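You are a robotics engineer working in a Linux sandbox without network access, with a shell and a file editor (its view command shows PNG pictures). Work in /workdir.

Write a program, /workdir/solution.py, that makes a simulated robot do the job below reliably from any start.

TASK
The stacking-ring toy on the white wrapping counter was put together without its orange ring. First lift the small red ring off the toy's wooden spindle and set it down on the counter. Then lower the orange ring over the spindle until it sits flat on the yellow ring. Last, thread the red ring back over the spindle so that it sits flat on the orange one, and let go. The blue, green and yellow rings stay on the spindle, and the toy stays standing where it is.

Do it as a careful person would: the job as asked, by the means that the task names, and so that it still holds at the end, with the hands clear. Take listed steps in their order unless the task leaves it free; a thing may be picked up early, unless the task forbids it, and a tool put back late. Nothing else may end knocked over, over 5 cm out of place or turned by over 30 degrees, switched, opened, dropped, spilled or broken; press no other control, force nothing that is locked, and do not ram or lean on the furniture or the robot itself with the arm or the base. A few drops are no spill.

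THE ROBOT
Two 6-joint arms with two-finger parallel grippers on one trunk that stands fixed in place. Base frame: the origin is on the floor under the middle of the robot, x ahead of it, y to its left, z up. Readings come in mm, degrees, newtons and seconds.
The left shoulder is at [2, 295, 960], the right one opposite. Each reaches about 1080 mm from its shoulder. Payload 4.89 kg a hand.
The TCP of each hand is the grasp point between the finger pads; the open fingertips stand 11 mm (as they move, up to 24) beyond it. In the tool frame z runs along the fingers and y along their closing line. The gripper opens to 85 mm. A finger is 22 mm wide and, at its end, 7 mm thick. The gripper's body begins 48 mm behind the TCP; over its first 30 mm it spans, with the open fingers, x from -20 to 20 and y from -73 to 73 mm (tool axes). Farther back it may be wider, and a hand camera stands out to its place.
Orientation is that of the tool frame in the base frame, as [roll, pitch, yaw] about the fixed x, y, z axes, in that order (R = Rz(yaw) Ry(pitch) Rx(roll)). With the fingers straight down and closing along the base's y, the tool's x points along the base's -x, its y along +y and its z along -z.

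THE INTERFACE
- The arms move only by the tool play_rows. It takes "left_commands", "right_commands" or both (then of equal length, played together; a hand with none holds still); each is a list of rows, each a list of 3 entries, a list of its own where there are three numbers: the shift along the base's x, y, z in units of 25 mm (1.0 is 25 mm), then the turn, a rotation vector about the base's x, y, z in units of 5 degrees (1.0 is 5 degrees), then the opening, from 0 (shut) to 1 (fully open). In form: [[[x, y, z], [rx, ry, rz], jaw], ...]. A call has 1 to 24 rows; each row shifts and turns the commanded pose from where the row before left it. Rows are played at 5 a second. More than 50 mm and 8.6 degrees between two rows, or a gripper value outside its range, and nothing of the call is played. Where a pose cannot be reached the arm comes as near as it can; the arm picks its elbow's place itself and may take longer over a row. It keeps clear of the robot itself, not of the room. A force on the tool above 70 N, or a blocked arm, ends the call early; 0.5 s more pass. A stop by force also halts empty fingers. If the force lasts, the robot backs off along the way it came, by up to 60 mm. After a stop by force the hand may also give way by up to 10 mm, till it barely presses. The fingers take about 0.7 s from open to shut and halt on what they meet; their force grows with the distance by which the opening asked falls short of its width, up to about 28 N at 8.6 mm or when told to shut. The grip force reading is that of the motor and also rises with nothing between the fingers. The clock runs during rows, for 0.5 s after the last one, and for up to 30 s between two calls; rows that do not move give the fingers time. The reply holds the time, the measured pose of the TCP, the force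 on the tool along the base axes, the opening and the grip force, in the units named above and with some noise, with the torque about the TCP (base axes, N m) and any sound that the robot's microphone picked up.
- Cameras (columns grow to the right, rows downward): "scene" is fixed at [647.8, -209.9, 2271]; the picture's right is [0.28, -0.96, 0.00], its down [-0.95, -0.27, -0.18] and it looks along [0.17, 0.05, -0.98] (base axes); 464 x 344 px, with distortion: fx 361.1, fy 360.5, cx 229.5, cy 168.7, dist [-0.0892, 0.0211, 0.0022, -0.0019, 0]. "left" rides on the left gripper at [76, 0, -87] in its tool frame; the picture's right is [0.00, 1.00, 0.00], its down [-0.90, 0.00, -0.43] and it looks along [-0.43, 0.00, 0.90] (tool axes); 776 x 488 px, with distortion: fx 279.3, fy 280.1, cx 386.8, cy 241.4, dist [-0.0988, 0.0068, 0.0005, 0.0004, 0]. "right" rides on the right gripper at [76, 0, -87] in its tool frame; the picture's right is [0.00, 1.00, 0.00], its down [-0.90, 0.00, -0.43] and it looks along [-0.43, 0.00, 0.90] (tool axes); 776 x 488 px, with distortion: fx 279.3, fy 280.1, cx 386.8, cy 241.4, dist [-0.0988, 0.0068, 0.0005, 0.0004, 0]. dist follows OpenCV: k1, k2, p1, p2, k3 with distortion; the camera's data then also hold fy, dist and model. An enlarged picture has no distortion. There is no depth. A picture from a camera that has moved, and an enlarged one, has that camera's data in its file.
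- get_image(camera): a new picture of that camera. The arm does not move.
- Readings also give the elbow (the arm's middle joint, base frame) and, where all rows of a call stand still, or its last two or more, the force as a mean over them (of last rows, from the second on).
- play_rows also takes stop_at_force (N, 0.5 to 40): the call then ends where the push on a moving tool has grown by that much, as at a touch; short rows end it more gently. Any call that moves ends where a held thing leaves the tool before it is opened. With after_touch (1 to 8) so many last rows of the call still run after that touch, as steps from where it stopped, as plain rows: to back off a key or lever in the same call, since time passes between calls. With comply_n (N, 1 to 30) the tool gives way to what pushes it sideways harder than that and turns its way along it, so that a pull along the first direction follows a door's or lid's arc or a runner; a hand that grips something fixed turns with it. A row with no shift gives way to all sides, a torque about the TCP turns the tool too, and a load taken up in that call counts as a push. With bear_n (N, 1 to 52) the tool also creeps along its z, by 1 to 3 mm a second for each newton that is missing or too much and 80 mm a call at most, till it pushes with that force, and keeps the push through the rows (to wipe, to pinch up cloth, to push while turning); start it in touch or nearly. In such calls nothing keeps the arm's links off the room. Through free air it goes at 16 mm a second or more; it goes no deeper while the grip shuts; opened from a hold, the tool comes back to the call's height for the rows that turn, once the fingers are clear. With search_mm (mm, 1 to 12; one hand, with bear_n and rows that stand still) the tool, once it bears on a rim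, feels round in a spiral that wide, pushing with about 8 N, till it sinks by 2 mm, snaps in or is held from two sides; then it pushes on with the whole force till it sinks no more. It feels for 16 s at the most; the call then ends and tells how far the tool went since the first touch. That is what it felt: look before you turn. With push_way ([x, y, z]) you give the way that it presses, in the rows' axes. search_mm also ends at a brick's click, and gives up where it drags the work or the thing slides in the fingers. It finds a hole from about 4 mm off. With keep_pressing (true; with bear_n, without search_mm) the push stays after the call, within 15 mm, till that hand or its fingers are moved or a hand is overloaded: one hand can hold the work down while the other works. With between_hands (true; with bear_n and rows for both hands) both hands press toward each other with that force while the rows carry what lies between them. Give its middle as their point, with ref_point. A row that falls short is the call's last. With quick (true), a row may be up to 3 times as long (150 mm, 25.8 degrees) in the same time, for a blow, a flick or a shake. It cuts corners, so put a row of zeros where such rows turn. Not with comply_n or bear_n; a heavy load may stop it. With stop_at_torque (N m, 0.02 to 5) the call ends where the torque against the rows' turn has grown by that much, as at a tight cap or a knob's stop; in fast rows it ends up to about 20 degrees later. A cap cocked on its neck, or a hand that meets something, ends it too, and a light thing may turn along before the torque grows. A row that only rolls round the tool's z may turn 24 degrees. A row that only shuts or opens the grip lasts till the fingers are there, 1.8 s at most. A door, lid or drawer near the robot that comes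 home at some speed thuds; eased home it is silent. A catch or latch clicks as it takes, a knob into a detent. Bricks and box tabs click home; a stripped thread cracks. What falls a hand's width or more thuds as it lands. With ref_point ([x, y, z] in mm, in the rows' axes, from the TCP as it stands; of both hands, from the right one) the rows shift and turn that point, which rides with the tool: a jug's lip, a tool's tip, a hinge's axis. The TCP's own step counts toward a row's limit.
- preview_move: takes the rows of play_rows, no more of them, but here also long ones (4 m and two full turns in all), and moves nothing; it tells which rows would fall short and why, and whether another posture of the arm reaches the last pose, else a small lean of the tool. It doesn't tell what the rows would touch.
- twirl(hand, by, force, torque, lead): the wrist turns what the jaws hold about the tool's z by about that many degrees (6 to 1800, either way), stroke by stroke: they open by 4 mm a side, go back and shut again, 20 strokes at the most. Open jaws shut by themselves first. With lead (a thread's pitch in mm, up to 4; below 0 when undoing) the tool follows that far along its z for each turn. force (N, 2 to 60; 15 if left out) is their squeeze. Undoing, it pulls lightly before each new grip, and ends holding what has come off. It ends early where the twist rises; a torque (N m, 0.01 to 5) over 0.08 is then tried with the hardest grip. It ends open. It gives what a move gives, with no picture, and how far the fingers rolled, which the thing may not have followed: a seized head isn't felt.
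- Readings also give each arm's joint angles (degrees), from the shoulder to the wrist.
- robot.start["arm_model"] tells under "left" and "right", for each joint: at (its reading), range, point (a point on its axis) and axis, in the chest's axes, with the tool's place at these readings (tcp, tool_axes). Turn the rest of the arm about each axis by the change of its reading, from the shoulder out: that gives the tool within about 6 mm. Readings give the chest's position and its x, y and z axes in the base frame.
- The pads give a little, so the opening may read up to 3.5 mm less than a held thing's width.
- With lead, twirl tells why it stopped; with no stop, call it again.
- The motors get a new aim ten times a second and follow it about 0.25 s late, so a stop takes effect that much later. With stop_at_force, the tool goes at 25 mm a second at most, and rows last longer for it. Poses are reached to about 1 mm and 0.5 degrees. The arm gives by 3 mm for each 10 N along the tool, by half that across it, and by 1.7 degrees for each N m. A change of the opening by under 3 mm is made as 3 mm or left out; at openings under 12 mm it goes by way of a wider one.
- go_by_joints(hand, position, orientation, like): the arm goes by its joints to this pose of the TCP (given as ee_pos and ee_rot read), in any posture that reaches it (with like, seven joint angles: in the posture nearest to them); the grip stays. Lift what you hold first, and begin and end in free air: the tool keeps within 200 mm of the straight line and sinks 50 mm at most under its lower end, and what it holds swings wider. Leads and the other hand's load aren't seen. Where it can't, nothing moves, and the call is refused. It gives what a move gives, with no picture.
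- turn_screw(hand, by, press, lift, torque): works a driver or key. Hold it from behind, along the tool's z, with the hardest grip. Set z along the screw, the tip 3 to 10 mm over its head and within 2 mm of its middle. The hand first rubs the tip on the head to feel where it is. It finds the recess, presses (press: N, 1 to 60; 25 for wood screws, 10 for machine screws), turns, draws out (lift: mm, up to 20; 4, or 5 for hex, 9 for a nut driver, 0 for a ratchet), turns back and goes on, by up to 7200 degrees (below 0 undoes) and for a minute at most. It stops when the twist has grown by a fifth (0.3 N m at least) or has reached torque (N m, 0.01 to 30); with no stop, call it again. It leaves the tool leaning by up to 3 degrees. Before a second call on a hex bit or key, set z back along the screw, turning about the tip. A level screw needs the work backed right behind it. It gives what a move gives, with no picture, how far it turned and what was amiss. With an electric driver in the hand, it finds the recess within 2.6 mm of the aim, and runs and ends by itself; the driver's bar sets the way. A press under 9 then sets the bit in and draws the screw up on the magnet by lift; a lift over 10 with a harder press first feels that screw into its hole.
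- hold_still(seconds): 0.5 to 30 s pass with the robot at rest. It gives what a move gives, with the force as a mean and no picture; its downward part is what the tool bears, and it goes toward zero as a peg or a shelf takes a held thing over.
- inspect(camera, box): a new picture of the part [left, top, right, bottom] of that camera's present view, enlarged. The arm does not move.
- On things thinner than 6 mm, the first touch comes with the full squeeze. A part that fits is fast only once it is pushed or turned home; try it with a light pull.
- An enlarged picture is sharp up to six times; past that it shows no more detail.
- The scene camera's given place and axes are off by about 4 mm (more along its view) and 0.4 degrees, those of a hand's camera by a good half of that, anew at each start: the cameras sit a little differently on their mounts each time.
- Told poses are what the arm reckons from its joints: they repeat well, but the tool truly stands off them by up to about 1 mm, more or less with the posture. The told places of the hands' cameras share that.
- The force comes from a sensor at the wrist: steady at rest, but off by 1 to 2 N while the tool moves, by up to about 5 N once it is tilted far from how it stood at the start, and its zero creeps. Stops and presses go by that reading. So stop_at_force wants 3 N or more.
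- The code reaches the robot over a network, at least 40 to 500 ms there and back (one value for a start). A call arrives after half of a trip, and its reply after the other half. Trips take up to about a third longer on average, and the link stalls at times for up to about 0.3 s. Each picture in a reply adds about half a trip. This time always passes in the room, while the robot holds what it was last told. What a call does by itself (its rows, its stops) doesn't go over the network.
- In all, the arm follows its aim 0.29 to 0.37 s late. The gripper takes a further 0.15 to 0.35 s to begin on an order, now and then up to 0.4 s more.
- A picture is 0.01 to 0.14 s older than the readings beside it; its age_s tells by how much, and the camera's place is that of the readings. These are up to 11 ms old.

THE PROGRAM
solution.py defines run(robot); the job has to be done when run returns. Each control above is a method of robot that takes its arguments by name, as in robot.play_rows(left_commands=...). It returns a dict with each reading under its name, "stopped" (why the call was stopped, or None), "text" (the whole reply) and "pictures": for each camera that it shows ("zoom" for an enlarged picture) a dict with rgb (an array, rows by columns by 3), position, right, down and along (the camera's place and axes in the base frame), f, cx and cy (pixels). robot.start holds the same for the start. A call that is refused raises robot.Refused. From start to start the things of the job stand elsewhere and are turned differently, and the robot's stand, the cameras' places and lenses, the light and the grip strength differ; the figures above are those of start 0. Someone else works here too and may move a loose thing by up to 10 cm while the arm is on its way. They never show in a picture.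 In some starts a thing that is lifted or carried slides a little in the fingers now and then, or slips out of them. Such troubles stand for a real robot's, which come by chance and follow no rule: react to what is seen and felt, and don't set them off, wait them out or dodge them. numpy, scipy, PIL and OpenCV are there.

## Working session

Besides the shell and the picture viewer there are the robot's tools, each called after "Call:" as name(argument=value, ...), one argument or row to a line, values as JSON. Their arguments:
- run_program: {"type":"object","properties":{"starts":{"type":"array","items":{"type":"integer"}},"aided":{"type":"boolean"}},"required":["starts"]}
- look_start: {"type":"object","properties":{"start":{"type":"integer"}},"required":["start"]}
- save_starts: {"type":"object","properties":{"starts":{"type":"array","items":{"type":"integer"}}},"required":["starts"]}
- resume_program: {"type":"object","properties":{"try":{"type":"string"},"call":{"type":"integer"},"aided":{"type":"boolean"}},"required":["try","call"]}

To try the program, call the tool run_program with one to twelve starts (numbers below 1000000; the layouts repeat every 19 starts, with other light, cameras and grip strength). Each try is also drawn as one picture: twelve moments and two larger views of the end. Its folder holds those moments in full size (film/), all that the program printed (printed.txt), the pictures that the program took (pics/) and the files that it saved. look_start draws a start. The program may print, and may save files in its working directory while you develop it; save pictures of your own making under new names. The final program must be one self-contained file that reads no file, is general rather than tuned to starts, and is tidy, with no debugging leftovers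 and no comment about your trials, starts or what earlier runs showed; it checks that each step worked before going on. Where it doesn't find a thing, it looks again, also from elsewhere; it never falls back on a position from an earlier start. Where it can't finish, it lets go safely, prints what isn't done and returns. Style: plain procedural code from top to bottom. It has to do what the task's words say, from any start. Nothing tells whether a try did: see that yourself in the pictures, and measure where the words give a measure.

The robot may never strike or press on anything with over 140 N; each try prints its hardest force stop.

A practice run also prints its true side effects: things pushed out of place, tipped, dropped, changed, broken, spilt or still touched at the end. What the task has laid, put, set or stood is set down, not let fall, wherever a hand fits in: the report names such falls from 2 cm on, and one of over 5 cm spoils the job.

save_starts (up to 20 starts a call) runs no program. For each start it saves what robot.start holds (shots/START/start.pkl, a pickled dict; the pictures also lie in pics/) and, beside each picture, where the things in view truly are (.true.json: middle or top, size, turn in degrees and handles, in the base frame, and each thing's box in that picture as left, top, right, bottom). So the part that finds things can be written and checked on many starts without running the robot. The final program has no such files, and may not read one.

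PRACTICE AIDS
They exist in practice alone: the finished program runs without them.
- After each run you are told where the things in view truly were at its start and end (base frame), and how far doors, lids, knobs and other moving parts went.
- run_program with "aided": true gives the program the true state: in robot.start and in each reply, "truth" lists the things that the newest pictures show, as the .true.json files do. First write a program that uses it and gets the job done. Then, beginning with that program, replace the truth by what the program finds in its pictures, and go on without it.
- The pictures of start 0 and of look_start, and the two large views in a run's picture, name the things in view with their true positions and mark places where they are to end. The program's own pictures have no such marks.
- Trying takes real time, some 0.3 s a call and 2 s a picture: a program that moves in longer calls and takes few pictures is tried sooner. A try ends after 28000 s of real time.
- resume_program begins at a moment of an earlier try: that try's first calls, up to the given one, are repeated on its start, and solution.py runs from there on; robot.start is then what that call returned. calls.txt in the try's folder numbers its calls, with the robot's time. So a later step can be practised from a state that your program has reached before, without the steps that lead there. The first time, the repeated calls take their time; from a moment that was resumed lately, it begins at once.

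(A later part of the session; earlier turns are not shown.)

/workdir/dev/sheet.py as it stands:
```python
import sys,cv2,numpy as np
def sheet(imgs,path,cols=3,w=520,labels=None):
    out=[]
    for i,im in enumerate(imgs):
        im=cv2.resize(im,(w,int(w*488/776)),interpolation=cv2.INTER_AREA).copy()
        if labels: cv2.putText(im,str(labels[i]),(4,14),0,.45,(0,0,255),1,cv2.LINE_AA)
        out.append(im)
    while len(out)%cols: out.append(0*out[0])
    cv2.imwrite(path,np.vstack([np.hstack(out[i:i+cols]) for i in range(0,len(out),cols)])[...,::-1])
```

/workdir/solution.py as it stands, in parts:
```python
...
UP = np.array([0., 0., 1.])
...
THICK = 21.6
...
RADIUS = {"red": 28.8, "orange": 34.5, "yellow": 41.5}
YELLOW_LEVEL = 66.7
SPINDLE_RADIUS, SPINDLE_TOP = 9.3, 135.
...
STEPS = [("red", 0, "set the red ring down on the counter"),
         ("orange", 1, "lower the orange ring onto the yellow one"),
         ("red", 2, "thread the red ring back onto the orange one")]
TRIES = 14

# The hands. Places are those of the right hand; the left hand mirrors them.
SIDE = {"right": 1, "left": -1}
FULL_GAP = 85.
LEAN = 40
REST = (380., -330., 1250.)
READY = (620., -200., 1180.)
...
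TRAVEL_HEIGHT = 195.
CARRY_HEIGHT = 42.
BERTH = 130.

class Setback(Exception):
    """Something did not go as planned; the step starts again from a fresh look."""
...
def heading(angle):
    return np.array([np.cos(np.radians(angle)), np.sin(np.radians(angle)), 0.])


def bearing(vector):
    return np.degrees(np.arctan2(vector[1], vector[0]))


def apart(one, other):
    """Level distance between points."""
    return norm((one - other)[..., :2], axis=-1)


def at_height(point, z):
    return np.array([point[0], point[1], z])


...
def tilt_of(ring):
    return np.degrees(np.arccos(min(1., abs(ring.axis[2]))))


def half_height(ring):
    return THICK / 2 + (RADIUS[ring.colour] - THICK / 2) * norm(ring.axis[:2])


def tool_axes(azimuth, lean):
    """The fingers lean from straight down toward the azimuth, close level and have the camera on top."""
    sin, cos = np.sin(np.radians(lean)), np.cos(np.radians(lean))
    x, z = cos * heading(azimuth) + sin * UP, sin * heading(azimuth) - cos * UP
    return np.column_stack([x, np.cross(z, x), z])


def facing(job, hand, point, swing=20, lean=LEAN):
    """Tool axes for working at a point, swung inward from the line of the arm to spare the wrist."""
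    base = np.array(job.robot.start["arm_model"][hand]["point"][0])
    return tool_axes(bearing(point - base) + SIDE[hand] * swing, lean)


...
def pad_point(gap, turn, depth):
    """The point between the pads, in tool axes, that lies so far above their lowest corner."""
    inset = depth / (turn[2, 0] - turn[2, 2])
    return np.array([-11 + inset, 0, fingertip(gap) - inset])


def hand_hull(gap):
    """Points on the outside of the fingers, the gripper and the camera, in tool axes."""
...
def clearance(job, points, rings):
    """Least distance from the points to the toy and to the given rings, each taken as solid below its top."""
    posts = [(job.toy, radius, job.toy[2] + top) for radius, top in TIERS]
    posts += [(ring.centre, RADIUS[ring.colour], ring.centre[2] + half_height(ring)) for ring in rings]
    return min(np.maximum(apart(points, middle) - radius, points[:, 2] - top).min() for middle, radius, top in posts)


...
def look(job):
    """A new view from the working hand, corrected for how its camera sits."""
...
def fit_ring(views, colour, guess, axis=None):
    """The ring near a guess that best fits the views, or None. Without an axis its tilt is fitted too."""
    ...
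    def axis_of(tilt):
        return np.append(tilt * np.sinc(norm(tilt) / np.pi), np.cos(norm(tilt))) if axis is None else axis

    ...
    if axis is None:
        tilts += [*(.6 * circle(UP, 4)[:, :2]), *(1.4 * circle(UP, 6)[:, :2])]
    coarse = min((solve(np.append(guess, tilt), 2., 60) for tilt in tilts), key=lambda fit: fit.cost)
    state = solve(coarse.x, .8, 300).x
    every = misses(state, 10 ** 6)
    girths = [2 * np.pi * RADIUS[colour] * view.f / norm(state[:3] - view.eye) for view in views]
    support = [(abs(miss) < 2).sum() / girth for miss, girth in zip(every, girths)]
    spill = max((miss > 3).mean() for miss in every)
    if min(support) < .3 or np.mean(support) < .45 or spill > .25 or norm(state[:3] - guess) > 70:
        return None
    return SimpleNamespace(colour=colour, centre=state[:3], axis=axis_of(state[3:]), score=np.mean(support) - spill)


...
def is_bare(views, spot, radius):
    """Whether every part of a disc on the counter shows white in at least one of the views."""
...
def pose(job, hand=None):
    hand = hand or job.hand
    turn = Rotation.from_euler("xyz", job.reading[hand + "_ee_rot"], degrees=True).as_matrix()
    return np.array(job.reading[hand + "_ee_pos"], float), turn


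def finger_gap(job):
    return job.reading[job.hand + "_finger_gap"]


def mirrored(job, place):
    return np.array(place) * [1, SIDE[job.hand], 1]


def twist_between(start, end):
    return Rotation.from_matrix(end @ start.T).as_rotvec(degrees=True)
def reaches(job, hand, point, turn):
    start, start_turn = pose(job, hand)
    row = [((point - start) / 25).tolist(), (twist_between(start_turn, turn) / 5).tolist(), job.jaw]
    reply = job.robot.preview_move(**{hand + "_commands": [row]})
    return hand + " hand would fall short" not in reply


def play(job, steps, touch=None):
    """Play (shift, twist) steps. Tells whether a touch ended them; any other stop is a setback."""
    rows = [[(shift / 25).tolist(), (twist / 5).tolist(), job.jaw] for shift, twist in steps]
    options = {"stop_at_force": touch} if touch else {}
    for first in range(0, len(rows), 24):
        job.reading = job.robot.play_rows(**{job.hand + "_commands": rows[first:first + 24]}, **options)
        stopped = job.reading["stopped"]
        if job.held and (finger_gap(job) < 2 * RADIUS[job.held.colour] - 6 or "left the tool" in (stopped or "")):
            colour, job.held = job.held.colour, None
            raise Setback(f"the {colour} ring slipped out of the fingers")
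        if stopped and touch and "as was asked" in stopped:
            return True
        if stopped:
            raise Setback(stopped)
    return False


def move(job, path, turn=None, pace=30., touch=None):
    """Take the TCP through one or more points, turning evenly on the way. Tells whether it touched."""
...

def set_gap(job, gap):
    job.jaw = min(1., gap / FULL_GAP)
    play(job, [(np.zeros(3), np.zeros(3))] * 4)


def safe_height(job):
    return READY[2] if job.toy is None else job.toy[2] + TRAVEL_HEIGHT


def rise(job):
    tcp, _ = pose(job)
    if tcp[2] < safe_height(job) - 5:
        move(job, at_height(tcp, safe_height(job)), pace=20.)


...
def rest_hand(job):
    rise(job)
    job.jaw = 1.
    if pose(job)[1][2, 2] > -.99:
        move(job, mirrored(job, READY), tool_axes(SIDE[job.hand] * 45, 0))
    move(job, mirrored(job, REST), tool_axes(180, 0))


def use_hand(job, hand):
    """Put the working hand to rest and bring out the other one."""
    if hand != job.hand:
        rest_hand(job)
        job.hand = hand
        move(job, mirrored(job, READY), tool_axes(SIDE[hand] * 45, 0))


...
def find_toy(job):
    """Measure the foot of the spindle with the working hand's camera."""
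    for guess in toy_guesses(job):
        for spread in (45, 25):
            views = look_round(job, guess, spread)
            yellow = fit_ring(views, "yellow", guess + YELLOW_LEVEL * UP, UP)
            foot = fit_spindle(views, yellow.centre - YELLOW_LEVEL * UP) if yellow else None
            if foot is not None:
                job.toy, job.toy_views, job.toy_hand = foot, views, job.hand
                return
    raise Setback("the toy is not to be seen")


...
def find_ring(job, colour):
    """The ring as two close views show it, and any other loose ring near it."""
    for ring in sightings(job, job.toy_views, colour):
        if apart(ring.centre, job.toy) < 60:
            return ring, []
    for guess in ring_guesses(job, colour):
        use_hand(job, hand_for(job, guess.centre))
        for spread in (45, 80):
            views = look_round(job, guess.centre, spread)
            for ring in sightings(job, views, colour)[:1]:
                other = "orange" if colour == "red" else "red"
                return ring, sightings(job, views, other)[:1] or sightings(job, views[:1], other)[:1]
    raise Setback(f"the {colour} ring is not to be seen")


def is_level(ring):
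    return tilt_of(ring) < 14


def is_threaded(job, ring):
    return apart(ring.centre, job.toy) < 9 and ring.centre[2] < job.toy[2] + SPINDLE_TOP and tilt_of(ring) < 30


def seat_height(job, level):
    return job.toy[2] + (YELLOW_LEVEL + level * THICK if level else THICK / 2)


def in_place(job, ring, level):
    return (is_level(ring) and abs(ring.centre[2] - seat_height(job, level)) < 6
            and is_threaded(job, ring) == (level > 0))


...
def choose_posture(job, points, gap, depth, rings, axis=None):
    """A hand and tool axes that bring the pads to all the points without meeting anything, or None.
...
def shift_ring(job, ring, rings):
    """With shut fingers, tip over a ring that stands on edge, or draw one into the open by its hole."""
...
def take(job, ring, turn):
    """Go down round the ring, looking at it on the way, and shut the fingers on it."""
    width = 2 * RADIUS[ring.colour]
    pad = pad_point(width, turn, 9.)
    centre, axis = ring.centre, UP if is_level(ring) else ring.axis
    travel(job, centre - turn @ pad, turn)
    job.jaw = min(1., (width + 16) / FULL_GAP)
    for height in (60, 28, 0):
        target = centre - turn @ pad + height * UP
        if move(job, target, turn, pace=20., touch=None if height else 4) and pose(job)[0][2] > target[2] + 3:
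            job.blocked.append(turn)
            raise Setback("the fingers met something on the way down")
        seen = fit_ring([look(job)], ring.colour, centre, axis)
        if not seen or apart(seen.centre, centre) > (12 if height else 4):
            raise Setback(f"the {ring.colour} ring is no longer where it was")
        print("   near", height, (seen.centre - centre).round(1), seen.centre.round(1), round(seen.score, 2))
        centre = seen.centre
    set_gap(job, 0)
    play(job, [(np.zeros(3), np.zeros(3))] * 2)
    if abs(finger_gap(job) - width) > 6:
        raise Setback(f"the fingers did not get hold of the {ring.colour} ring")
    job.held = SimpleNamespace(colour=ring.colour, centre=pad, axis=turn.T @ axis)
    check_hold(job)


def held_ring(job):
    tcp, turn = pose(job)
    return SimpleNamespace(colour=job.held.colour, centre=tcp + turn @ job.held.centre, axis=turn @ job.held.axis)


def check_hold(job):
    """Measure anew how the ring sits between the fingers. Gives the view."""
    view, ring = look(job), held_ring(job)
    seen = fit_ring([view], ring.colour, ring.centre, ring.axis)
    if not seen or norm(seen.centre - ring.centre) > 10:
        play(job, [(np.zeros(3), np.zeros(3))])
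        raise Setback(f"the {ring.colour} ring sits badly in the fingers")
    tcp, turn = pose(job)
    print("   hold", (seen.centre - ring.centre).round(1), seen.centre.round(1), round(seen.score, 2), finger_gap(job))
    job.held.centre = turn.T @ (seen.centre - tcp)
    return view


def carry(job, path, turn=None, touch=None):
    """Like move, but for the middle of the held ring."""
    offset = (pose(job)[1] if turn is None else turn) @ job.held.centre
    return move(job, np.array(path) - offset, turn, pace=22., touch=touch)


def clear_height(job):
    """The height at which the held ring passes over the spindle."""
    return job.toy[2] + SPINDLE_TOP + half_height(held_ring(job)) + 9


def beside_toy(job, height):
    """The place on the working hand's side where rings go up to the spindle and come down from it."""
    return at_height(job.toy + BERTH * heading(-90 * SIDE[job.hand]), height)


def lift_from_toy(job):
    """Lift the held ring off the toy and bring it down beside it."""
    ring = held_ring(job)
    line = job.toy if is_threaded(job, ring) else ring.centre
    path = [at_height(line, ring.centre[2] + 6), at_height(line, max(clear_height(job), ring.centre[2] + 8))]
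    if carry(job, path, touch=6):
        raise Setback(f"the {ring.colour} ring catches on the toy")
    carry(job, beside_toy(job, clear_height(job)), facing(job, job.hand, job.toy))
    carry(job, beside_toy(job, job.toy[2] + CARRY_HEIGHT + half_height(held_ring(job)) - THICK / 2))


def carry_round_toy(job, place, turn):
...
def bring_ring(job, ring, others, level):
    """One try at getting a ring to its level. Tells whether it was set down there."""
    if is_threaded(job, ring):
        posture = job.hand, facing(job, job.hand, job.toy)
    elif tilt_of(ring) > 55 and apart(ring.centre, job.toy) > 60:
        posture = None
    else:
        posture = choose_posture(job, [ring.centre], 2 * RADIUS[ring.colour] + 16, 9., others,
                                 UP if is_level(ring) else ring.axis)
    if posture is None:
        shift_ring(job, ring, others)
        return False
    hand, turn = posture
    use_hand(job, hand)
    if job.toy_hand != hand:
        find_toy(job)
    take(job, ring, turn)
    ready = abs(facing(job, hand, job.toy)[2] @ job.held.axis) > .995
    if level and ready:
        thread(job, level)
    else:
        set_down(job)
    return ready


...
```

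```bash
cd /workdir && head -40 runs/007_start1/calls.txt | cut -c1-220; ls runs/007_start1/pics | grep png | head -14 | tr '\n' ' '; cat > dev/pics.py <<'EOF'
import sys,glob,cv2,os
from sheet import sheet
run=sys.argv[1]; a,b=int(sys.argv[2]),int(sys.argv[3])
fs=[f for f in sorted(glob.glob(f'/workdir/runs/{run}/pics/*.png')) if a<=int(os.path.basename(f).split('_')[0])<=b and 'scene' not in f]
sheet([cv2.imread(f)[...,::-1] for f in fs],'/workdir/m1.png',cols=int(sys.argv[4]) if len(sys.argv)>4 else 3,w=int(sys.argv[5]) if len(sys.argv)>5 else 480,labels=[os.path.basename(f) for f in fs])
EOF
cd dev && python pics.py 007_start1 3 70
```

```text
1 2.2 s play_rows
2 7.1 s play_rows
3 9.3 s play_rows
4 9.6 s get_image
5 9.9 s preview_move
6 12.2 s play_rows
7 12.4 s get_image
8 12.7 s preview_move
9 15.2 s play_rows
10 15.3 s get_image
11 17.9 s play_rows
12 19.3 s play_rows
13 19.5 s get_image
14 21.1 s play_rows
15 21.3 s get_image
16 23.9 s play_rows
17 24.1 s get_image
18 26.2 s play_rows
19 27.5 s play_rows
20 27.7 s get_image
21 28.0 s preview_move
22 32.5 s play_rows
23 34.7 s play_rows
24 37.0 s play_rows
25 37.2 s preview_move
26 38.5 s play_rows
27 40.0 s play_rows
28 40.2 s preview_move
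29 41.4 s play_rows
30 43.0 s play_rows
31 43.2 s preview_move
32 44.4 s play_rows
33 45.8 s play_rows
34 46.0 s preview_move
35 48.1 s play_rows
36 50.5 s play_rows
37 50.7 s get_image
38 51.0 s preview_move
39 53.5 s play_rows
40 53.7 s get_image
000_left.png 000_right.png 000_scene.png 005_right.png 009_right.png 012_right.png 016_right.png 018_right.png 021_right.png 024_right.png 045_right.png 048_right.png 052_right.png 055_right.png 
```

View /workdir/m1.png

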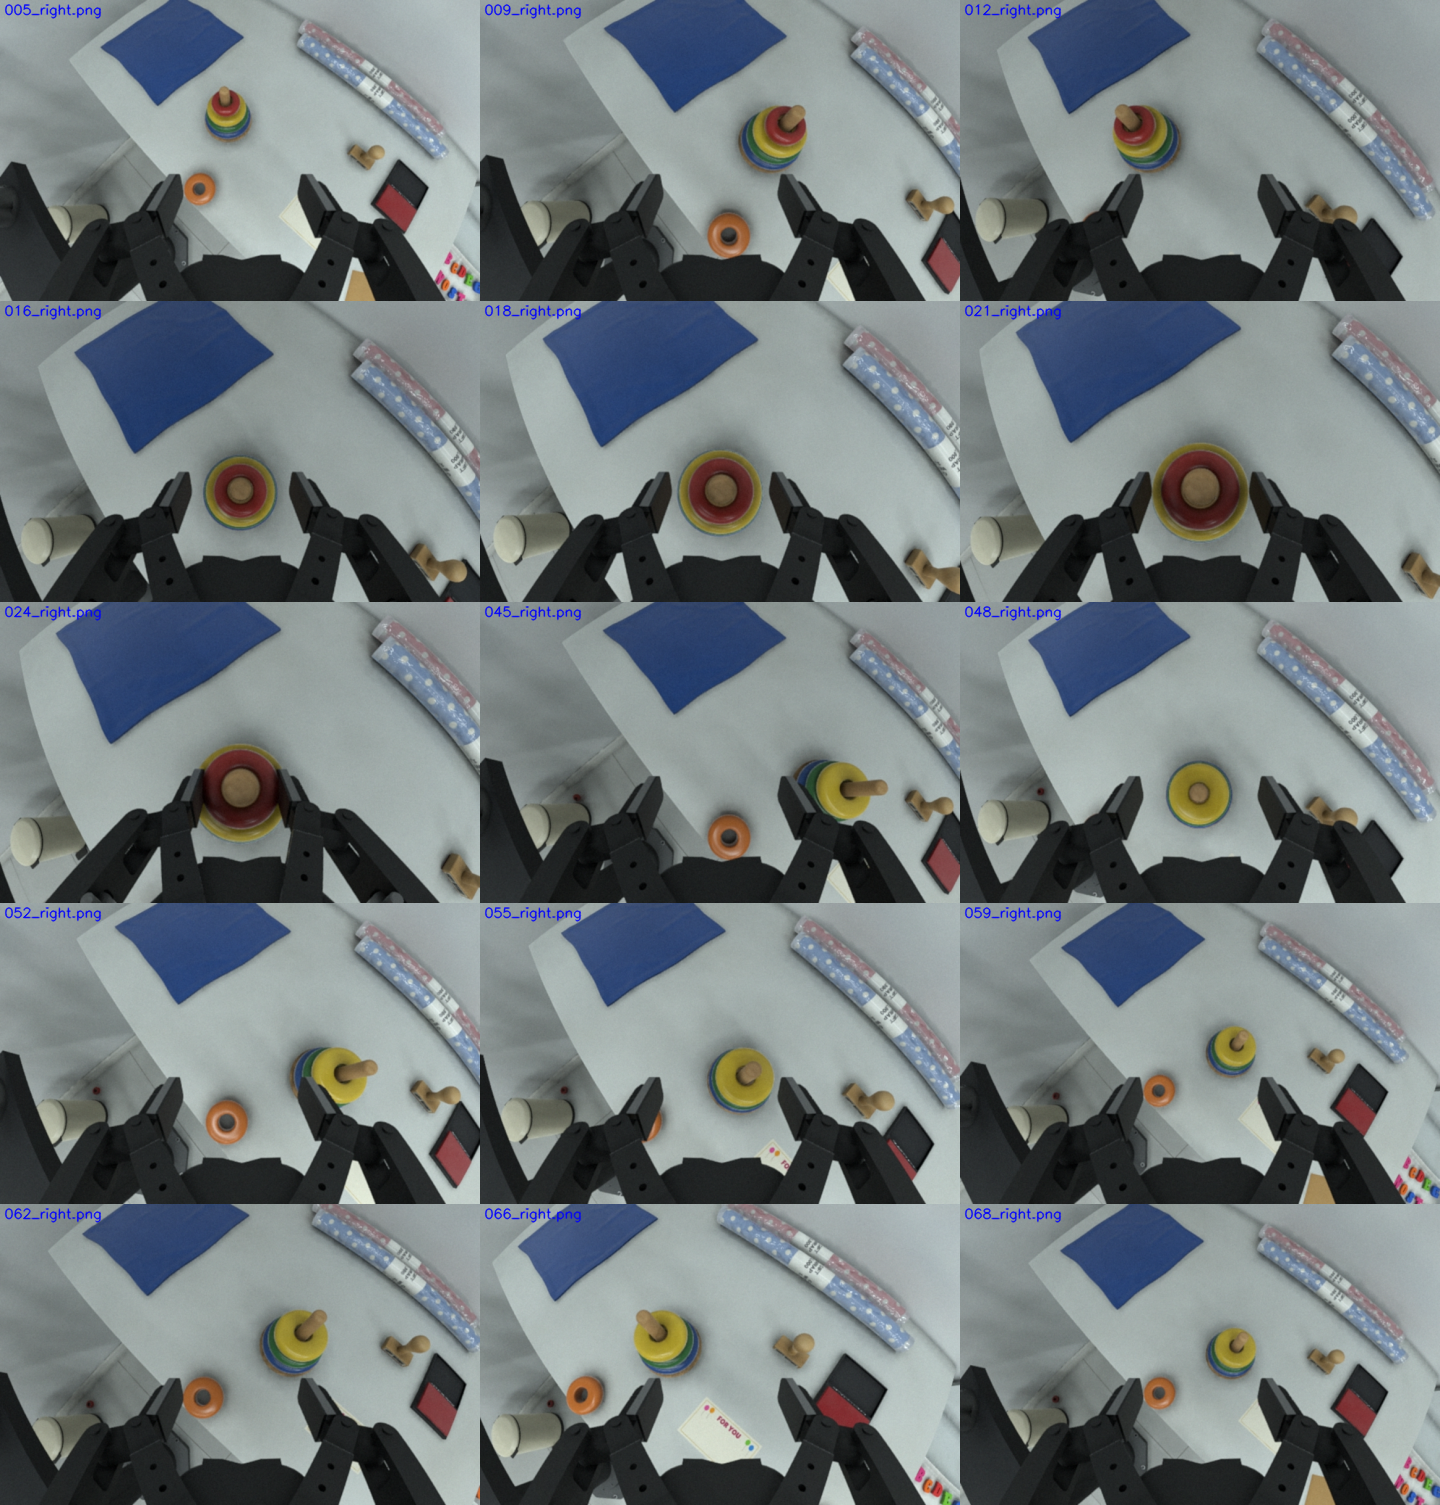

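```bash
cd /workdir && cp solution.py dev/v1.py && cat > dev/mk.py <<'EOF'
import sys
src=open(sys.argv[1]).read(); extra=open(sys.argv[2]).read()
open('/workdir/solution.py','w').write(src+'\n\n'+extra)
EOF
cat > dev/x1.py <<'EOF'
def run(robot):
    job = SimpleNamespace(robot=robot, reading=robot.start, hand="right", jaw=0., held=None, blocked=[],
                          toy=np.array([809.3,.7,898.9]), toy_views=[], toy_hand=None,
                          shift={hand: np.zeros(3) for hand in SIDE}, trust={hand: 1 for hand in SIDE})
    def show(t):
        r=job.reading; print(t,r['right_ee_pos'],r['right_contact_force'],r['right_finger_gap'],r['right_gripper_force'],r['stopped'],[(x['name'][:5],x['centre'],x['tilt']) for x in r['truth'] if 'ring' in x['name'] and x['name'][0] in 'rs'])
    hold=robot.hold_still(seconds=.5); job.reading=hold; robot.get_image(camera='right'); job.reading=robot.hold_still(seconds=.5); show('start')
    robot.get_image(camera='left')
EOF
python dev/mk.py dev/v1.py dev/x1.py
```

```text
(no output)
```

Call:
resume_program(
  try="007_start1",
  call=22,
  aided=true,
)

```text
start 1: the program ran to its end; ended at 36 s after 4 calls; force stops 0; side effects: ring toy red is still touched; picture: runs/008_start1/film.png
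truly, at the start (base frame, mm): red ring middle [810.0, 0.0, 988.0], turned -90.0 degrees; wrapping counter top [910.0, -50.0, 900.0], turned -90.0 degrees; orange ring middle [648.0, -70.0, 911.0], turned -88.0 degrees; stacking rings middle [810.0, 0.0, 967.0], turned -90.0 degrees; gift card middle [760.0, -300.0, 900.0], turned -90.0 degrees; yellow ring middle [810.0, 0.0, 967.0], turned -90.0 degrees; green ring middle [810.0, 0.0, 945.0], turned -90.0 degrees
truly, at the end (base frame, mm): red ring middle [810.0, 0.0, 1041.0], turned -94.0 degrees; wrapping counter top [910.0, -50.0, 900.0], turned -90.0 degrees; orange ring middle [648.0, -70.0, 911.0], turned -88.0 degrees; stacking rings middle [810.0, 0.0, 967.0], turned -90.0 degrees; yellow ring middle [810.0, 0.0, 967.0], turned -90.0 degrees; green ring middle [810.0, 0.0, 945.0], turned -90.0 degrees; blue ring middle [810.0, 0.0, 924.0], turned -90.0 degrees; gift card middle [760.0, -300.0, 900.0], turned -90.0 degrees; birthday stamp middle [960.0, -300.0, 939.0], turned -90.0 degrees; microfibre cloth middle [881.0, 319.0, 903.0], its own corners [[716.0, 488.0, 903.0], [713.0, 165.0, 904.0], [1036.0, 156.0, 903.0], [1038.0, 479.0, 905.0]], 100% lying open; sealed roll of gift wrap middle [1135.0, -230.0, 920.0], turned -90.0 degrees
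truly, parts that move: top wrapping unit drawer slides from 0 (shut) to 475 (open) mm: 0 at the start, 0 to 0 on the way, 0 at the end; ink pad lid turns from 0 (shut) to 180 (open) degrees: 179.3 at the start, 179.3 to 179.3 on the way, 179.3 at the end
start [805.1, -4.7, 1067.4] [-0.6, 0.0, -1.2] 54.8 38.9 None [('red r', [810.0, 0.0, 1041.0], 0), ('stack', [810.0, 0.0, 967.0], 0)]
```

```bash
cd /workdir && cp dev/v1.py solution.py && python - <<'EOF'
s=open('solution.py').read()
a=s.index('def check_hold(job):')
s=s[:a]+'''def check_hold(job):
    """Measure anew how the ring sits between the fingers, since it may slide in them. Gives the view."""
    view, ring = look(job), held_ring(job)
    seen = fit_ring([view], ring.colour, ring.centre, ring.axis)
    if not seen or norm(seen.centre - ring.centre) > 22:
        wait(job, 1)
        raise Setback(f"the {ring.colour} ring sits badly in the fingers")
    tcp, turn = pose(job)
    note("   hold", seen.centre - ring.centre, seen.centre, seen.score, finger_gap(job))
    job.held.centre = turn.T @ (seen.centre - tcp)
    return view


def check_toy(job, view):
    yellow = fit_ring([view], "yellow", job.toy + YELLOW_LEVEL * UP, UP)
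    if not yellow or apart(yellow.centre, job.toy) > 10:
        job.toy_moved = True
        raise Setback("the toy is no longer where it was")


def carry(job, path, turn=None, touch=None):
    """Like move, but for the middle of the held ring."""
    offset = (pose(job)[1] if turn is None else turn) @ job.held.centre
    return move(job, np.array(path) - offset, turn, pace=22., touch=touch)


def height_over(job, top):
    """The height at which the held ring passes over a top, even if it slides to the very fingertips."""
    tcp, turn = pose(job)
    ring = held_ring(job)
    lowest = (tcp + turn @ pad_point(finger_gap(job), turn, 0))[2]
    return job.toy[2] + top + ring.centre[2] - lowest + half_height(ring) + THICK / 2 + 2


def beside_toy(job):
    """The place on the working hand's side where rings go up to the spindle and come down from it."""
    return job.toy + BERTH * heading(-90 * SIDE[job.hand])


def lift_from_toy(job):
    """Lift the held ring off the toy and take it to the side."""
    ring = held_ring(job)
    line = job.toy if is_threaded(job, ring) else ring.centre
    path = [at_height(line, ring.centre[2] + 6),
            at_height(line, max(height_over(job, SPINDLE_TOP), ring.centre[2] + 8))]
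    if carry(job, path, touch=5):
        raise Setback(f"the {ring.colour} ring catches on the toy")
    check_hold(job)
    carry(job, at_height(beside_toy(job), held_ring(job).centre[2]), facing(job, job.hand, job.toy))
    check_toy(job, check_hold(job))


def carry_round_toy(job, place, turn):
    """Carry the held ring to above a place: low and round the toy where there is room, else over it."""
    if apart(held_ring(job).centre, job.toy) < 60:
        lift_from_toy(job)
    ring, start_turn = held_ring(job), pose(job)[1]
    first = bearing(ring.centre - job.toy)
    sweep = (bearing(place - job.toy) - first + 180) % 360 - 180
    path = [job.toy + BERTH * heading(first + part * sweep) for part in np.linspace(0, 1, 9)] + [place]
    height = height_over(job, 18)
    hull = hand_hull(finger_gap(job)) - job.held.centre
    if min(clearance(job, at_height(point, height) + hull @ axes.T, [])
           for point in path for axes in (start_turn, turn)) < 8:
        height, path = height_over(job, SPINDLE_TOP + 10), [place]
    if carry(job, at_height(ring.centre, height), touch=5 if ring.centre[2] > height else None):
        raise Setback(f"something is in the way of the {ring.colour} ring")
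    carry(job, [at_height(point, height) for point in path], turn)


def lower(job, place, height):
    """Lower the held ring at a place. Tells how far above the given height it came to bear, or None."""
    if not carry(job, at_height(place, height - 10), touch=4):
        return None
    check_hold(job)
    note("   lower", held_ring(job).centre, height, job.reading[job.hand + "_contact_force"])
    return held_ring(job).centre[2] - height


def let_go(job):
    job.held = None
    set_gap(job, max(finger_gap(job), 2 * RADIUS["red"]) + 16)
    rise(job)


def free_spots(job):
    """Bare places on the counter near the toy that the working hand can get to, the handiest first."""
    for distance in (140, 190):
        for angle in (40, 55, 125, 70, 145, 90, 110):
            spot = job.toy + distance * heading(-angle * SIDE[job.hand])
            turn = facing(job, job.hand, spot)
            if is_bare(job.toy_views, spot, 55) and reaches(job, job.hand, at_height(spot, safe_height(job)), turn):
                yield spot, turn


def set_down(job):
    """Lower the held ring onto a free place and let go. Tells whether it lay flat on the counter by then."""
    for spot, turn in free_spots(job):
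        carry_round_toy(job, spot, turn)
        above = lower(job, spot, seat_height(job, 0))
        if above is not None:
            let_go(job)
            return above < 6
    raise Setback("there is no free place on the counter")


def thread(job, level):
    """Bring the held ring over the spindle, lower it until the ring beneath bears it, and let go."""
    if not is_threaded(job, held_ring(job)):
        turn = facing(job, job.hand, job.toy)
        carry_round_toy(job, beside_toy(job), turn)
        carry(job, at_height(beside_toy(job), height_over(job, SPINDLE_TOP)), turn)
        check_toy(job, check_hold(job))
        carry(job, at_height(job.toy, height_over(job, SPINDLE_TOP)), turn)
    for _ in range(3):
        if held_ring(job).centre[2] < job.toy[2] + SPINDLE_TOP + THICK / 2 + 3:
            carry(job, held_ring(job).centre + 15 * UP, touch=5)
        check_hold(job)
        carry(job, at_height(job.toy, held_ring(job).centre[2]))
        above = lower(job, job.toy, seat_height(job, level))
        if above is not None and above < 6:
            let_go(job)
            return
    raise Setback(f"the {job.held.colour} ring does not come to rest where it should")


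def bring_ring(job, ring, others, level):
    """One try at getting a ring to its level. Tells whether it was laid there."""
    if is_threaded(job, ring):
        posture = job.hand, facing(job, job.hand, job.toy)
    elif tilt_of(ring) > 55 and apart(ring.centre, job.toy) > 60:
        posture = None
    else:
        posture = choose_posture(job, [ring.centre], 2 * RADIUS[ring.colour] + 16, 9., others,
                                 UP if is_level(ring) else ring.axis)
    if posture is None:
        shift_ring(job, ring, others)
        return False
    hand, turn = posture
    use_hand(job, hand)
    if job.toy_hand != hand:
        find_toy(job)
    take(job, ring, turn)
    held_level = abs(facing(job, hand, job.toy)[2] @ job.held.axis) > .995
    if level and held_level:
        thread(job, level)
        return True
    return set_down(job) and not level


def recover(job):
    """Leave the hand empty and clear. A held ring goes to a free place, or failing that straight down."""
    if job.held and not job.toy_moved:
        try:
            set_down(job)
        except Setback as setback:
            print("Setback:", setback)
    try:
        if job.held:
            carry(job, at_height(held_ring(job).centre, job.toy[2]), touch=4)
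    except Setback as setback:
        print("Setback:", setback)
    job.toy_moved = False
    let_go(job)


def do_step(job, colour, level):
    """Bring a ring to its level and see that it is there. Tells whether that worked."""
    laid, searches = False, 0
    for _ in range(TRIES):
        try:
            ring, others = find_ring(job, colour) if find_toy(job) else (None, [])
            if ring is None:
                searches += 1
                if searches == SEARCHES:
                    print(f"The toy or the {colour} ring is nowhere to be seen.")
                    return False
                continue
            note(job.reading["clock"], job.hand, "toy", job.toy, colour, ring.centre, tilt_of(ring), ring.score, len(others))
            if laid and in_place(job, ring, level):
                return True
            laid = False
            laid = bring_ring(job, ring, others, level)
        except Setback as setback:
            print("Setback:", setback)
            note("   at", job.reading["clock"], pose(job)[0])
            recover(job)
    return False


def note(*items):
    if not items[0].__class__ is str or VERBOSE or "at" in items[0]:
        print(*[" ".join(f"{x:.1f}" for x in item) + " |" if np.ndim(item) else item if isinstance(item, str) else round(item, 2) for item in items])


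VERBOSE = False


def run(robot):
    job = SimpleNamespace(robot=robot, reading=robot.start, hand="left", jaw=1., held=None, blocked=[],
                          toy=None, toy_views=[], toy_hand=None, toy_moved=False,
                          shift={hand: np.zeros(3) for hand in SIDE}, trust={hand: .6 for hand in SIDE})
    undone = list(STEPS)
    try:
        use_hand(job, "right")
        while undone and do_step(job, *undone[0][:2]):
            undone.pop(0)
        rest_hand(job)
    except Setback as setback:
        print("Stopped:", setback)
    if undone:
        print("Not done:", "; ".join(words for _, _, words in undone))
    else:
        print("Done: the orange ring sits on the yellow one and the red ring on top.")
'''
s=s.replace('''        print("   near", height, (seen.centre - centre).round(1), seen.centre.round(1), round(seen.score, 2))''','''        note("   near", height, seen.centre - centre, seen.centre, seen.score)''')
s=s.replace('''    play(job, [(np.zeros(3), np.zeros(3))] * 2)
''','''    wait(job, 2)
''')
s=s.replace('''def set_gap(job, gap):
    job.jaw = min(1., gap / FULL_GAP)
    play(job, [(np.zeros(3), np.zeros(3))] * 4)
''','''def wait(job, rows):
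    play(job, [(np.zeros(3), np.zeros(3))] * rows)


def set_gap(job, gap):
    job.jaw = min(1., gap / FULL_GAP)
    wait(job, 4)
''')
s=s.replace('''        job.reading = job.robot.play_rows(**{job.hand + "_commands": rows[first:first + 24]}, **options)
''','''        try:
            job.reading = job.robot.play_rows(**{job.hand + "_commands": rows[first:first + 24]}, **options)
        except job.robot.Refused as refusal:
            raise Setback(str(refusal)) from refusal
''')
s=s.replace('TRIES = 14\n','TRIES = 16\nSEARCHES = 3\n').replace('CARRY_HEIGHT = 42.\n','')
s=s.replace('''    """Measure the foot of the spindle with the working hand's camera."""''','''    """Measure the foot of the spindle with the working hand's camera. Tells whether it was found."""''')
s=s.replace('''                return
    raise Setback("the toy is not to be seen")''','''                return True
    return False''')
s=s.replace('''    raise Setback(f"the {colour} ring is not to be seen")''','''    return None, []''')
s=s.replace('''    if job.toy_hand != hand:
        find_toy(job)
''','''    if job.toy_hand != hand and not find_toy(job):
        return False
''')
s=s.replace('''    if min(support) < .3 or np.mean(support) < .45 or spill > .25 or norm(state[:3] - guess) > 70:
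        return None
    return SimpleNamespace(colour=colour, centre=state[:3], axis=axis_of(state[3:]), score=np.mean(support) - spill)''','''    score = np.mean(support) - spill
    if min(support) < .3 or score < .42 or norm(state[:3] - guess) > 70:
        return None
    return SimpleNamespace(colour=colour, centre=state[:3], axis=axis_of(state[3:]), score=score)''')
open('solution.py','w').write(s)
EOF
python -c "import solution"; cp solution.py dev/v2.py
```

```text
(no output)
```

Call:
run_program(
  starts=[1,6,9,17,10,15],
)

```text
start 1: the program ran to its end; ended at 179 s after 126 calls; force stops 0; side effects: none; picture: runs/009_start1/film.png
truly, at the start (base frame, mm): red ring middle [810.0, 0.0, 988.0], turned -90.0 degrees; wrapping counter top [910.0, -50.0, 900.0], turned -90.0 degrees; orange ring middle [648.0, -70.0, 911.0], turned -88.0 degrees; stacking rings middle [810.0, 0.0, 967.0], turned -90.0 degrees; gift card middle [760.0, -300.0, 900.0], turned -90.0 degrees; yellow ring middle [810.0, 0.0, 967.0], turned -90.0 degrees; green ring middle [810.0, 0.0, 945.0], turned -90.0 degrees
truly, at the end (base frame, mm): red ring middle [811.0, 0.0, 1010.0], turned -94.0 degrees; wrapping counter top [910.0, -50.0, 900.0], turned -90.0 degrees; orange ring middle [810.0, 0.0, 988.0], turned -93.0 degrees; stacking rings middle [810.0, 0.0, 967.0], turned -90.0 degrees
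truly, parts that move: top wrapping unit drawer slides from 0 (shut) to 475 (open) mm: 0 at the start, 0 to 0 on the way, 0 at the end; ink pad lid turns from 0 (shut) to 180 (open) degrees: 179.3 at the start, 179.3 to 179.3 on the way, 179.3 at the end; second wrapping unit drawer slides from 0 (shut) to 475 (open) mm: 0 at the start, 0 to 0 on the way, 0 at the end
15.2 right toy 809.5 0.3 899.0 | red 809.7 1.2 989.2 | 8.24 0.95 0
66.3 right toy 809.4 0.7 900.3 | red 915.9 -89.3 911.8 | 2.76 0.89 1
80.9 right toy 809.7 1.0 900.3 | orange 647.1 -68.6 910.5 | 1.05 0.89 1
121.0 right toy 809.4 0.7 900.2 | orange 809.4 0.8 988.2 | 1.16 0.81 0
132.5 right toy 809.6 0.6 899.2 | red 916.1 -89.2 911.9 | 2.7 0.88 1
170.6 right toy 809.4 0.6 899.6 | red 809.7 0.6 1009.4 | 4.25 0.95 0
Done: the orange ring sits on the yellow one and the red ring on top.

start 6: the program ran to its end; ended at 205 s after 144 calls; force stops 0; side effects: none; picture: runs/009_start6/film.png
truly, at the start (base frame, mm): red ring middle [910.0, -50.0, 988.0], turned -90.0 degrees; wrapping counter top [1010.0, -100.0, 900.0], turned -90.0 degrees; orange ring middle [758.0, 109.0, 911.0], turned -133.0 degrees; stacking rings middle [910.0, -50.0, 967.0], turned -90.0 degrees
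truly, at the end (base frame, mm): red ring middle [909.0, -50.0, 1010.0], turned -91.0 degrees; wrapping counter top [1010.0, -100.0, 900.0], turned -90.0 degrees; orange ring middle [910.0, -49.0, 988.0], turned -134.0 degrees; stacking rings middle [910.0, -50.0, 967.0], turned -90.0 degrees
truly, parts that move: top wrapping unit drawer slides from 0 (shut) to 475 (open) mm: 0 at the start, 0 to 0 on the way, 0 at the end; ink pad lid turns from 0 (shut) to 180 (open) degrees: 179.3 at the start, 179.3 to 179.3 on the way, 179.3 at the end; second wrapping unit drawer slides from 0 (shut) to 475 (open) mm: 0 at the start, 0 to 0 on the way, 0 at the end
14.2 right toy 908.8 -50.0 899.4 | red 909.1 -49.5 989.1 | 7.34 0.95 0
62.6 right toy 909.0 -48.8 899.7 | red 1014.6 -139.6 911.7 | 1.55 0.89 1
87.1 left toy 909.0 -49.2 900.2 | orange 757.7 109.8 910.5 | 2.07 0.91 1
130.3 left toy 909.6 -49.6 899.0 | orange 909.3 -48.3 987.3 | 1.9 0.8 0
155.2 right toy 909.5 -49.3 899.2 | red 1014.7 -139.9 911.8 | 2.93 0.89 1
196.4 right toy 908.9 -49.5 899.1 | red 907.7 -49.4 1009.0 | 5.45 0.96 0
Done: the orange ring sits on the yellow one and the red ring on top.

start 9: the program ran to its end; ended at 207 s after 144 calls; force stops 0; side effects: none; picture: runs/009_start9/film.png
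truly, at the start (base frame, mm): red ring middle [860.0, -100.0, 988.0], turned -90.0 degrees; wrapping counter top [960.0, -150.0, 900.0], turned -90.0 degrees; orange ring middle [699.0, 46.0, 911.0], turned -49.0 degrees; stacking rings middle [860.0, -100.0, 967.0], turned -90.0 degrees
truly, at the end (base frame, mm): red ring middle [860.0, -100.0, 1010.0], turned -91.0 degrees; wrapping counter top [960.0, -150.0, 900.0], turned -90.0 degrees; orange ring middle [861.0, -99.0, 988.0], turned -52.0 degrees; stacking rings middle [860.0, -100.0, 967.0], turned -90.0 degrees
truly, parts that move: top wrapping unit drawer slides from 0 (shut) to 475 (open) mm: 0 at the start, 0 to 0 on the way, 0 at the end; ink pad lid turns from 0 (shut) to 180 (open) degrees: 179.3 at the start, 179.3 to 179.3 on the way, 179.3 at the end; second wrapping unit drawer slides from 0 (shut) to 475 (open) mm: 0 at the start, 0 to 0 on the way, 0 at the end
14.4 right toy 859.5 -98.8 899.5 | red 859.8 -98.1 989.9 | 7.25 0.96 0
63.3 right toy 859.3 -98.1 901.1 | red 967.0 -188.4 912.7 | 2.85 0.89 1
88.2 left toy 859.2 -98.2 901.1 | orange 698.5 45.1 911.7 | 1.56 0.79 1
132.3 left toy 859.8 -100.3 899.6 | orange 861.1 -99.8 987.1 | 3.06 0.69 0
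156.8 right toy 860.0 -100.3 899.6 | red 967.0 -188.3 912.6 | 2.42 0.88 1
198.5 right toy 859.0 -98.3 900.0 | red 858.6 -98.4 1010.0 | 3.87 0.95 0
Done: the orange ring sits on the yellow one and the red ring on top.

start 17: the program ran to its end; ended at 228 s after 179 calls; force stops 0; side effects: none; picture: runs/009_start17/film.png
truly, at the start (base frame, mm): red ring middle [860.0, -50.0, 988.0], turned -90.0 degrees; wrapping counter top [960.0, -100.0, 900.0], turned -90.0 degrees; orange ring middle [705.0, -142.0, 911.0], turned -5.0 degrees; stacking rings middle [860.0, -50.0, 967.0], turned -90.0 degrees
truly, at the end (base frame, mm): red ring middle [858.0, -50.0, 1010.0], turned -99.0 degrees; wrapping counter top [960.0, -100.0, 900.0], turned -90.0 degrees; orange ring middle [859.0, -50.0, 988.0], turned 9.0 degrees; stacking rings middle [860.0, -50.0, 967.0], turned -90.0 degrees
truly, parts that move: top wrapping unit drawer slides from 0 (shut) to 475 (open) mm: 0 at the start, 0 to 0 on the way, 0 at the end; ink pad lid turns from 0 (shut) to 180 (open) degrees: 179.3 at the start, 179.3 to 179.3 on the way, 179.3 at the end; second wrapping unit drawer slides from 0 (shut) to 475 (open) mm: 0 at the start, 0 to 0 on the way, 0 at the end
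14.4 right toy 859.3 -49.9 899.2 | red 859.4 -49.6 989.0 | 7.38 0.98 0
62.6 right toy 859.2 -49.8 900.4 | red 965.1 -139.7 912.0 | 1.75 0.9 1
75.7 right toy 859.6 -49.6 900.4 | orange 703.4 -141.0 911.0 | 0.7 0.89 1
Setback: the orange ring slipped out of the fingers
   at 92.7 855.1 -182.5 962.1 |
108.5 right toy 859.4 -49.7 900.3 | orange 798.0 -162.6 911.1 | 1.27 0.89 1
144.3 right toy 859.4 -50.2 900.5 | orange 858.2 -49.7 988.5 | 0.78 0.78 0
155.0 right toy 859.0 -50.0 900.0 | red 965.0 -139.7 911.7 | 2.43 0.89 1
Setback: the red ring slipped out of the fingers
   at 169.8 962.8 -144.4 964.1 |
185.1 right toy 859.1 -50.0 899.3 | red 964.0 -140.1 911.7 | 2.74 0.89 1
220.3 right toy 859.2 -50.0 900.1 | red 857.2 -49.6 1009.8 | 4.97 0.95 0
Done: the orange ring sits on the yellow one and the red ring on top.

start 10: the program ran to its end; ended at 166 s after 126 calls; force stops 0; side effects: none; picture: runs/009_start10/film.png
truly, at the start (base frame, mm): red ring middle [810.0, -50.0, 988.0], turned -90.0 degrees; wrapping counter top [910.0, -100.0, 900.0], turned -90.0 degrees; orange ring middle [742.0, -170.0, 911.0], turned 5.0 degrees; stacking rings middle [810.0, -50.0, 967.0], turned -90.0 degrees; gift card middle [760.0, -350.0, 900.0], turned -90.0 degrees; scrap of brown paper middle [730.0, -561.0, 905.0], its own corners [[664.0, -527.0, 901.0], [715.0, -633.0, 900.0], [796.0, -594.0, 900.0], [745.0, -488.0, 901.0]], 100% lying open
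truly, at the end (base frame, mm): red ring middle [810.0, -50.0, 1010.0], turned -91.0 degrees; wrapping counter top [910.0, -100.0, 900.0], turned -90.0 degrees; orange ring middle [810.0, -49.0, 988.0], turned 11.0 degrees; stacking rings middle [810.0, -50.0, 967.0], turned -90.0 degrees
truly, parts that move: top wrapping unit drawer slides from 0 (shut) to 475 (open) mm: 0 at the start, 0 to 0 on the way, 0 at the end; ink pad lid turns from 0 (shut) to 180 (open) degrees: 179.3 at the start, 179.3 to 179.3 on the way, 179.3 at the end; second wrapping unit drawer slides from 0 (shut) to 475 (open) mm: 0 at the start, 0 to 0 on the way, 0 at the end
14.5 right toy 808.9 -49.3 899.3 | red 809.3 -48.9 988.8 | 6.84 0.95 0
62.3 right toy 809.4 -48.9 900.2 | red 915.6 -138.1 912.1 | 1.63 0.89 1
74.9 right toy 809.3 -48.8 900.0 | orange 741.0 -168.4 910.8 | 1.9 0.89 1
111.5 right toy 808.9 -49.1 899.6 | orange 808.8 -48.3 988.0 | 1.27 0.83 0
122.1 right toy 809.0 -49.4 900.0 | red 915.6 -138.0 911.9 | 1.65 0.89 1
157.9 right toy 809.0 -49.2 900.2 | red 808.9 -48.9 1009.6 | 4.55 0.95 0
Done: the orange ring sits on the yellow one and the red ring on top.

start 15: the program ran to its end; ended at 204 s after 126 calls; force stops 0; side effects: none; picture: runs/009_start15/film.png
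truly, at the start (base frame, mm): red ring middle [810.0, 0.0, 988.0], turned -90.0 degrees; wrapping counter top [910.0, -50.0, 900.0], turned -90.0 degrees; orange ring middle [641.0, -22.0, 911.0], turned -172.0 degrees; stacking rings middle [810.0, 0.0, 967.0], turned -90.0 degrees
truly, at the end (base frame, mm): red ring middle [809.0, 0.0, 1010.0], turned -93.0 degrees; wrapping counter top [910.0, -50.0, 900.0], turned -90.0 degrees; orange ring middle [810.0, 0.0, 988.0], turned -177.0 degrees; stacking rings middle [810.0, 0.0, 967.0], turned -90.0 degrees
truly, parts that move: top wrapping unit drawer slides from 0 (shut) to 475 (open) mm: 0 at the start, 0 to 0 on the way, 0 at the end; ink pad lid turns from 0 (shut) to 180 (open) degrees: 179.3 at the start, 179.3 to 179.3 on the way, 179.3 at the end; second wrapping unit drawer slides from 0 (shut) to 475 (open) mm: 0 at the start, 0 to 0 on the way, 0 at the end
16.3 right toy 809.7 -0.6 898.8 | red 810.0 0.1 988.8 | 8.36 0.95 0
74.0 right toy 809.5 0.1 900.1 | red 916.9 -90.9 912.3 | 4.4 0.88 1
91.2 right toy 809.5 0.1 900.2 | orange 640.3 -22.1 910.7 | 2.05 0.88 1
138.3 right toy 809.3 -0.2 899.8 | orange 809.0 -0.4 987.8 | 1.0 0.81 0
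152.1 right toy 809.5 -0.3 899.6 | red 916.8 -90.7 911.6 | 2.36 0.88 1
195.0 right toy 809.3 0.0 899.3 | red 808.8 -0.5 1009.2 | 4.29 0.95 0
Done: the orange ring sits on the yellow one and the red ring on top.
```

```bash
cd /workdir && python - <<'EOF'
import re
s=open('dev/v2.py').read()
a=s.index('def note(*items):'); b=s.index('def run(robot):')
s=s[:a]+s[b:]
s='\n'.join(l for l in s.split('\n') if not l.strip().startswith('note('))
s=s.replace('''def facing(job, hand, point, swing=20, lean=LEAN):''','''def mirrored(hand, place):
    return np.array(place) * [1, SIDE[hand], 1]


def facing(hand, point, swing=20, lean=LEAN):''').replace('''    base = np.array(job.robot.start["arm_model"][hand]["point"][0])
    return tool_axes(bearing(point - base) + SIDE[hand] * swing, lean)''','''    return tool_axes(bearing(point - mirrored(hand, ARM_BASE)) + SIDE[hand] * swing, lean)''')
s=s.replace('''def mirrored(job, place):
    return np.array(place) * [1, SIDE[job.hand], 1]


''','')
s=s.replace('facing(job, ','facing(').replace('mirrored(job, ','mirrored(job.hand, ')
s=s.replace('REST = (','ARM_BASE = (60., -420., 960.)\nREST = (')
open('dev/core.py','w').write(s); open('solution.py','w').write(s)
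EOF
python -c "import solution"; python -m pyflakes solution.py 2>/dev/null
```

```text
(no output)
```

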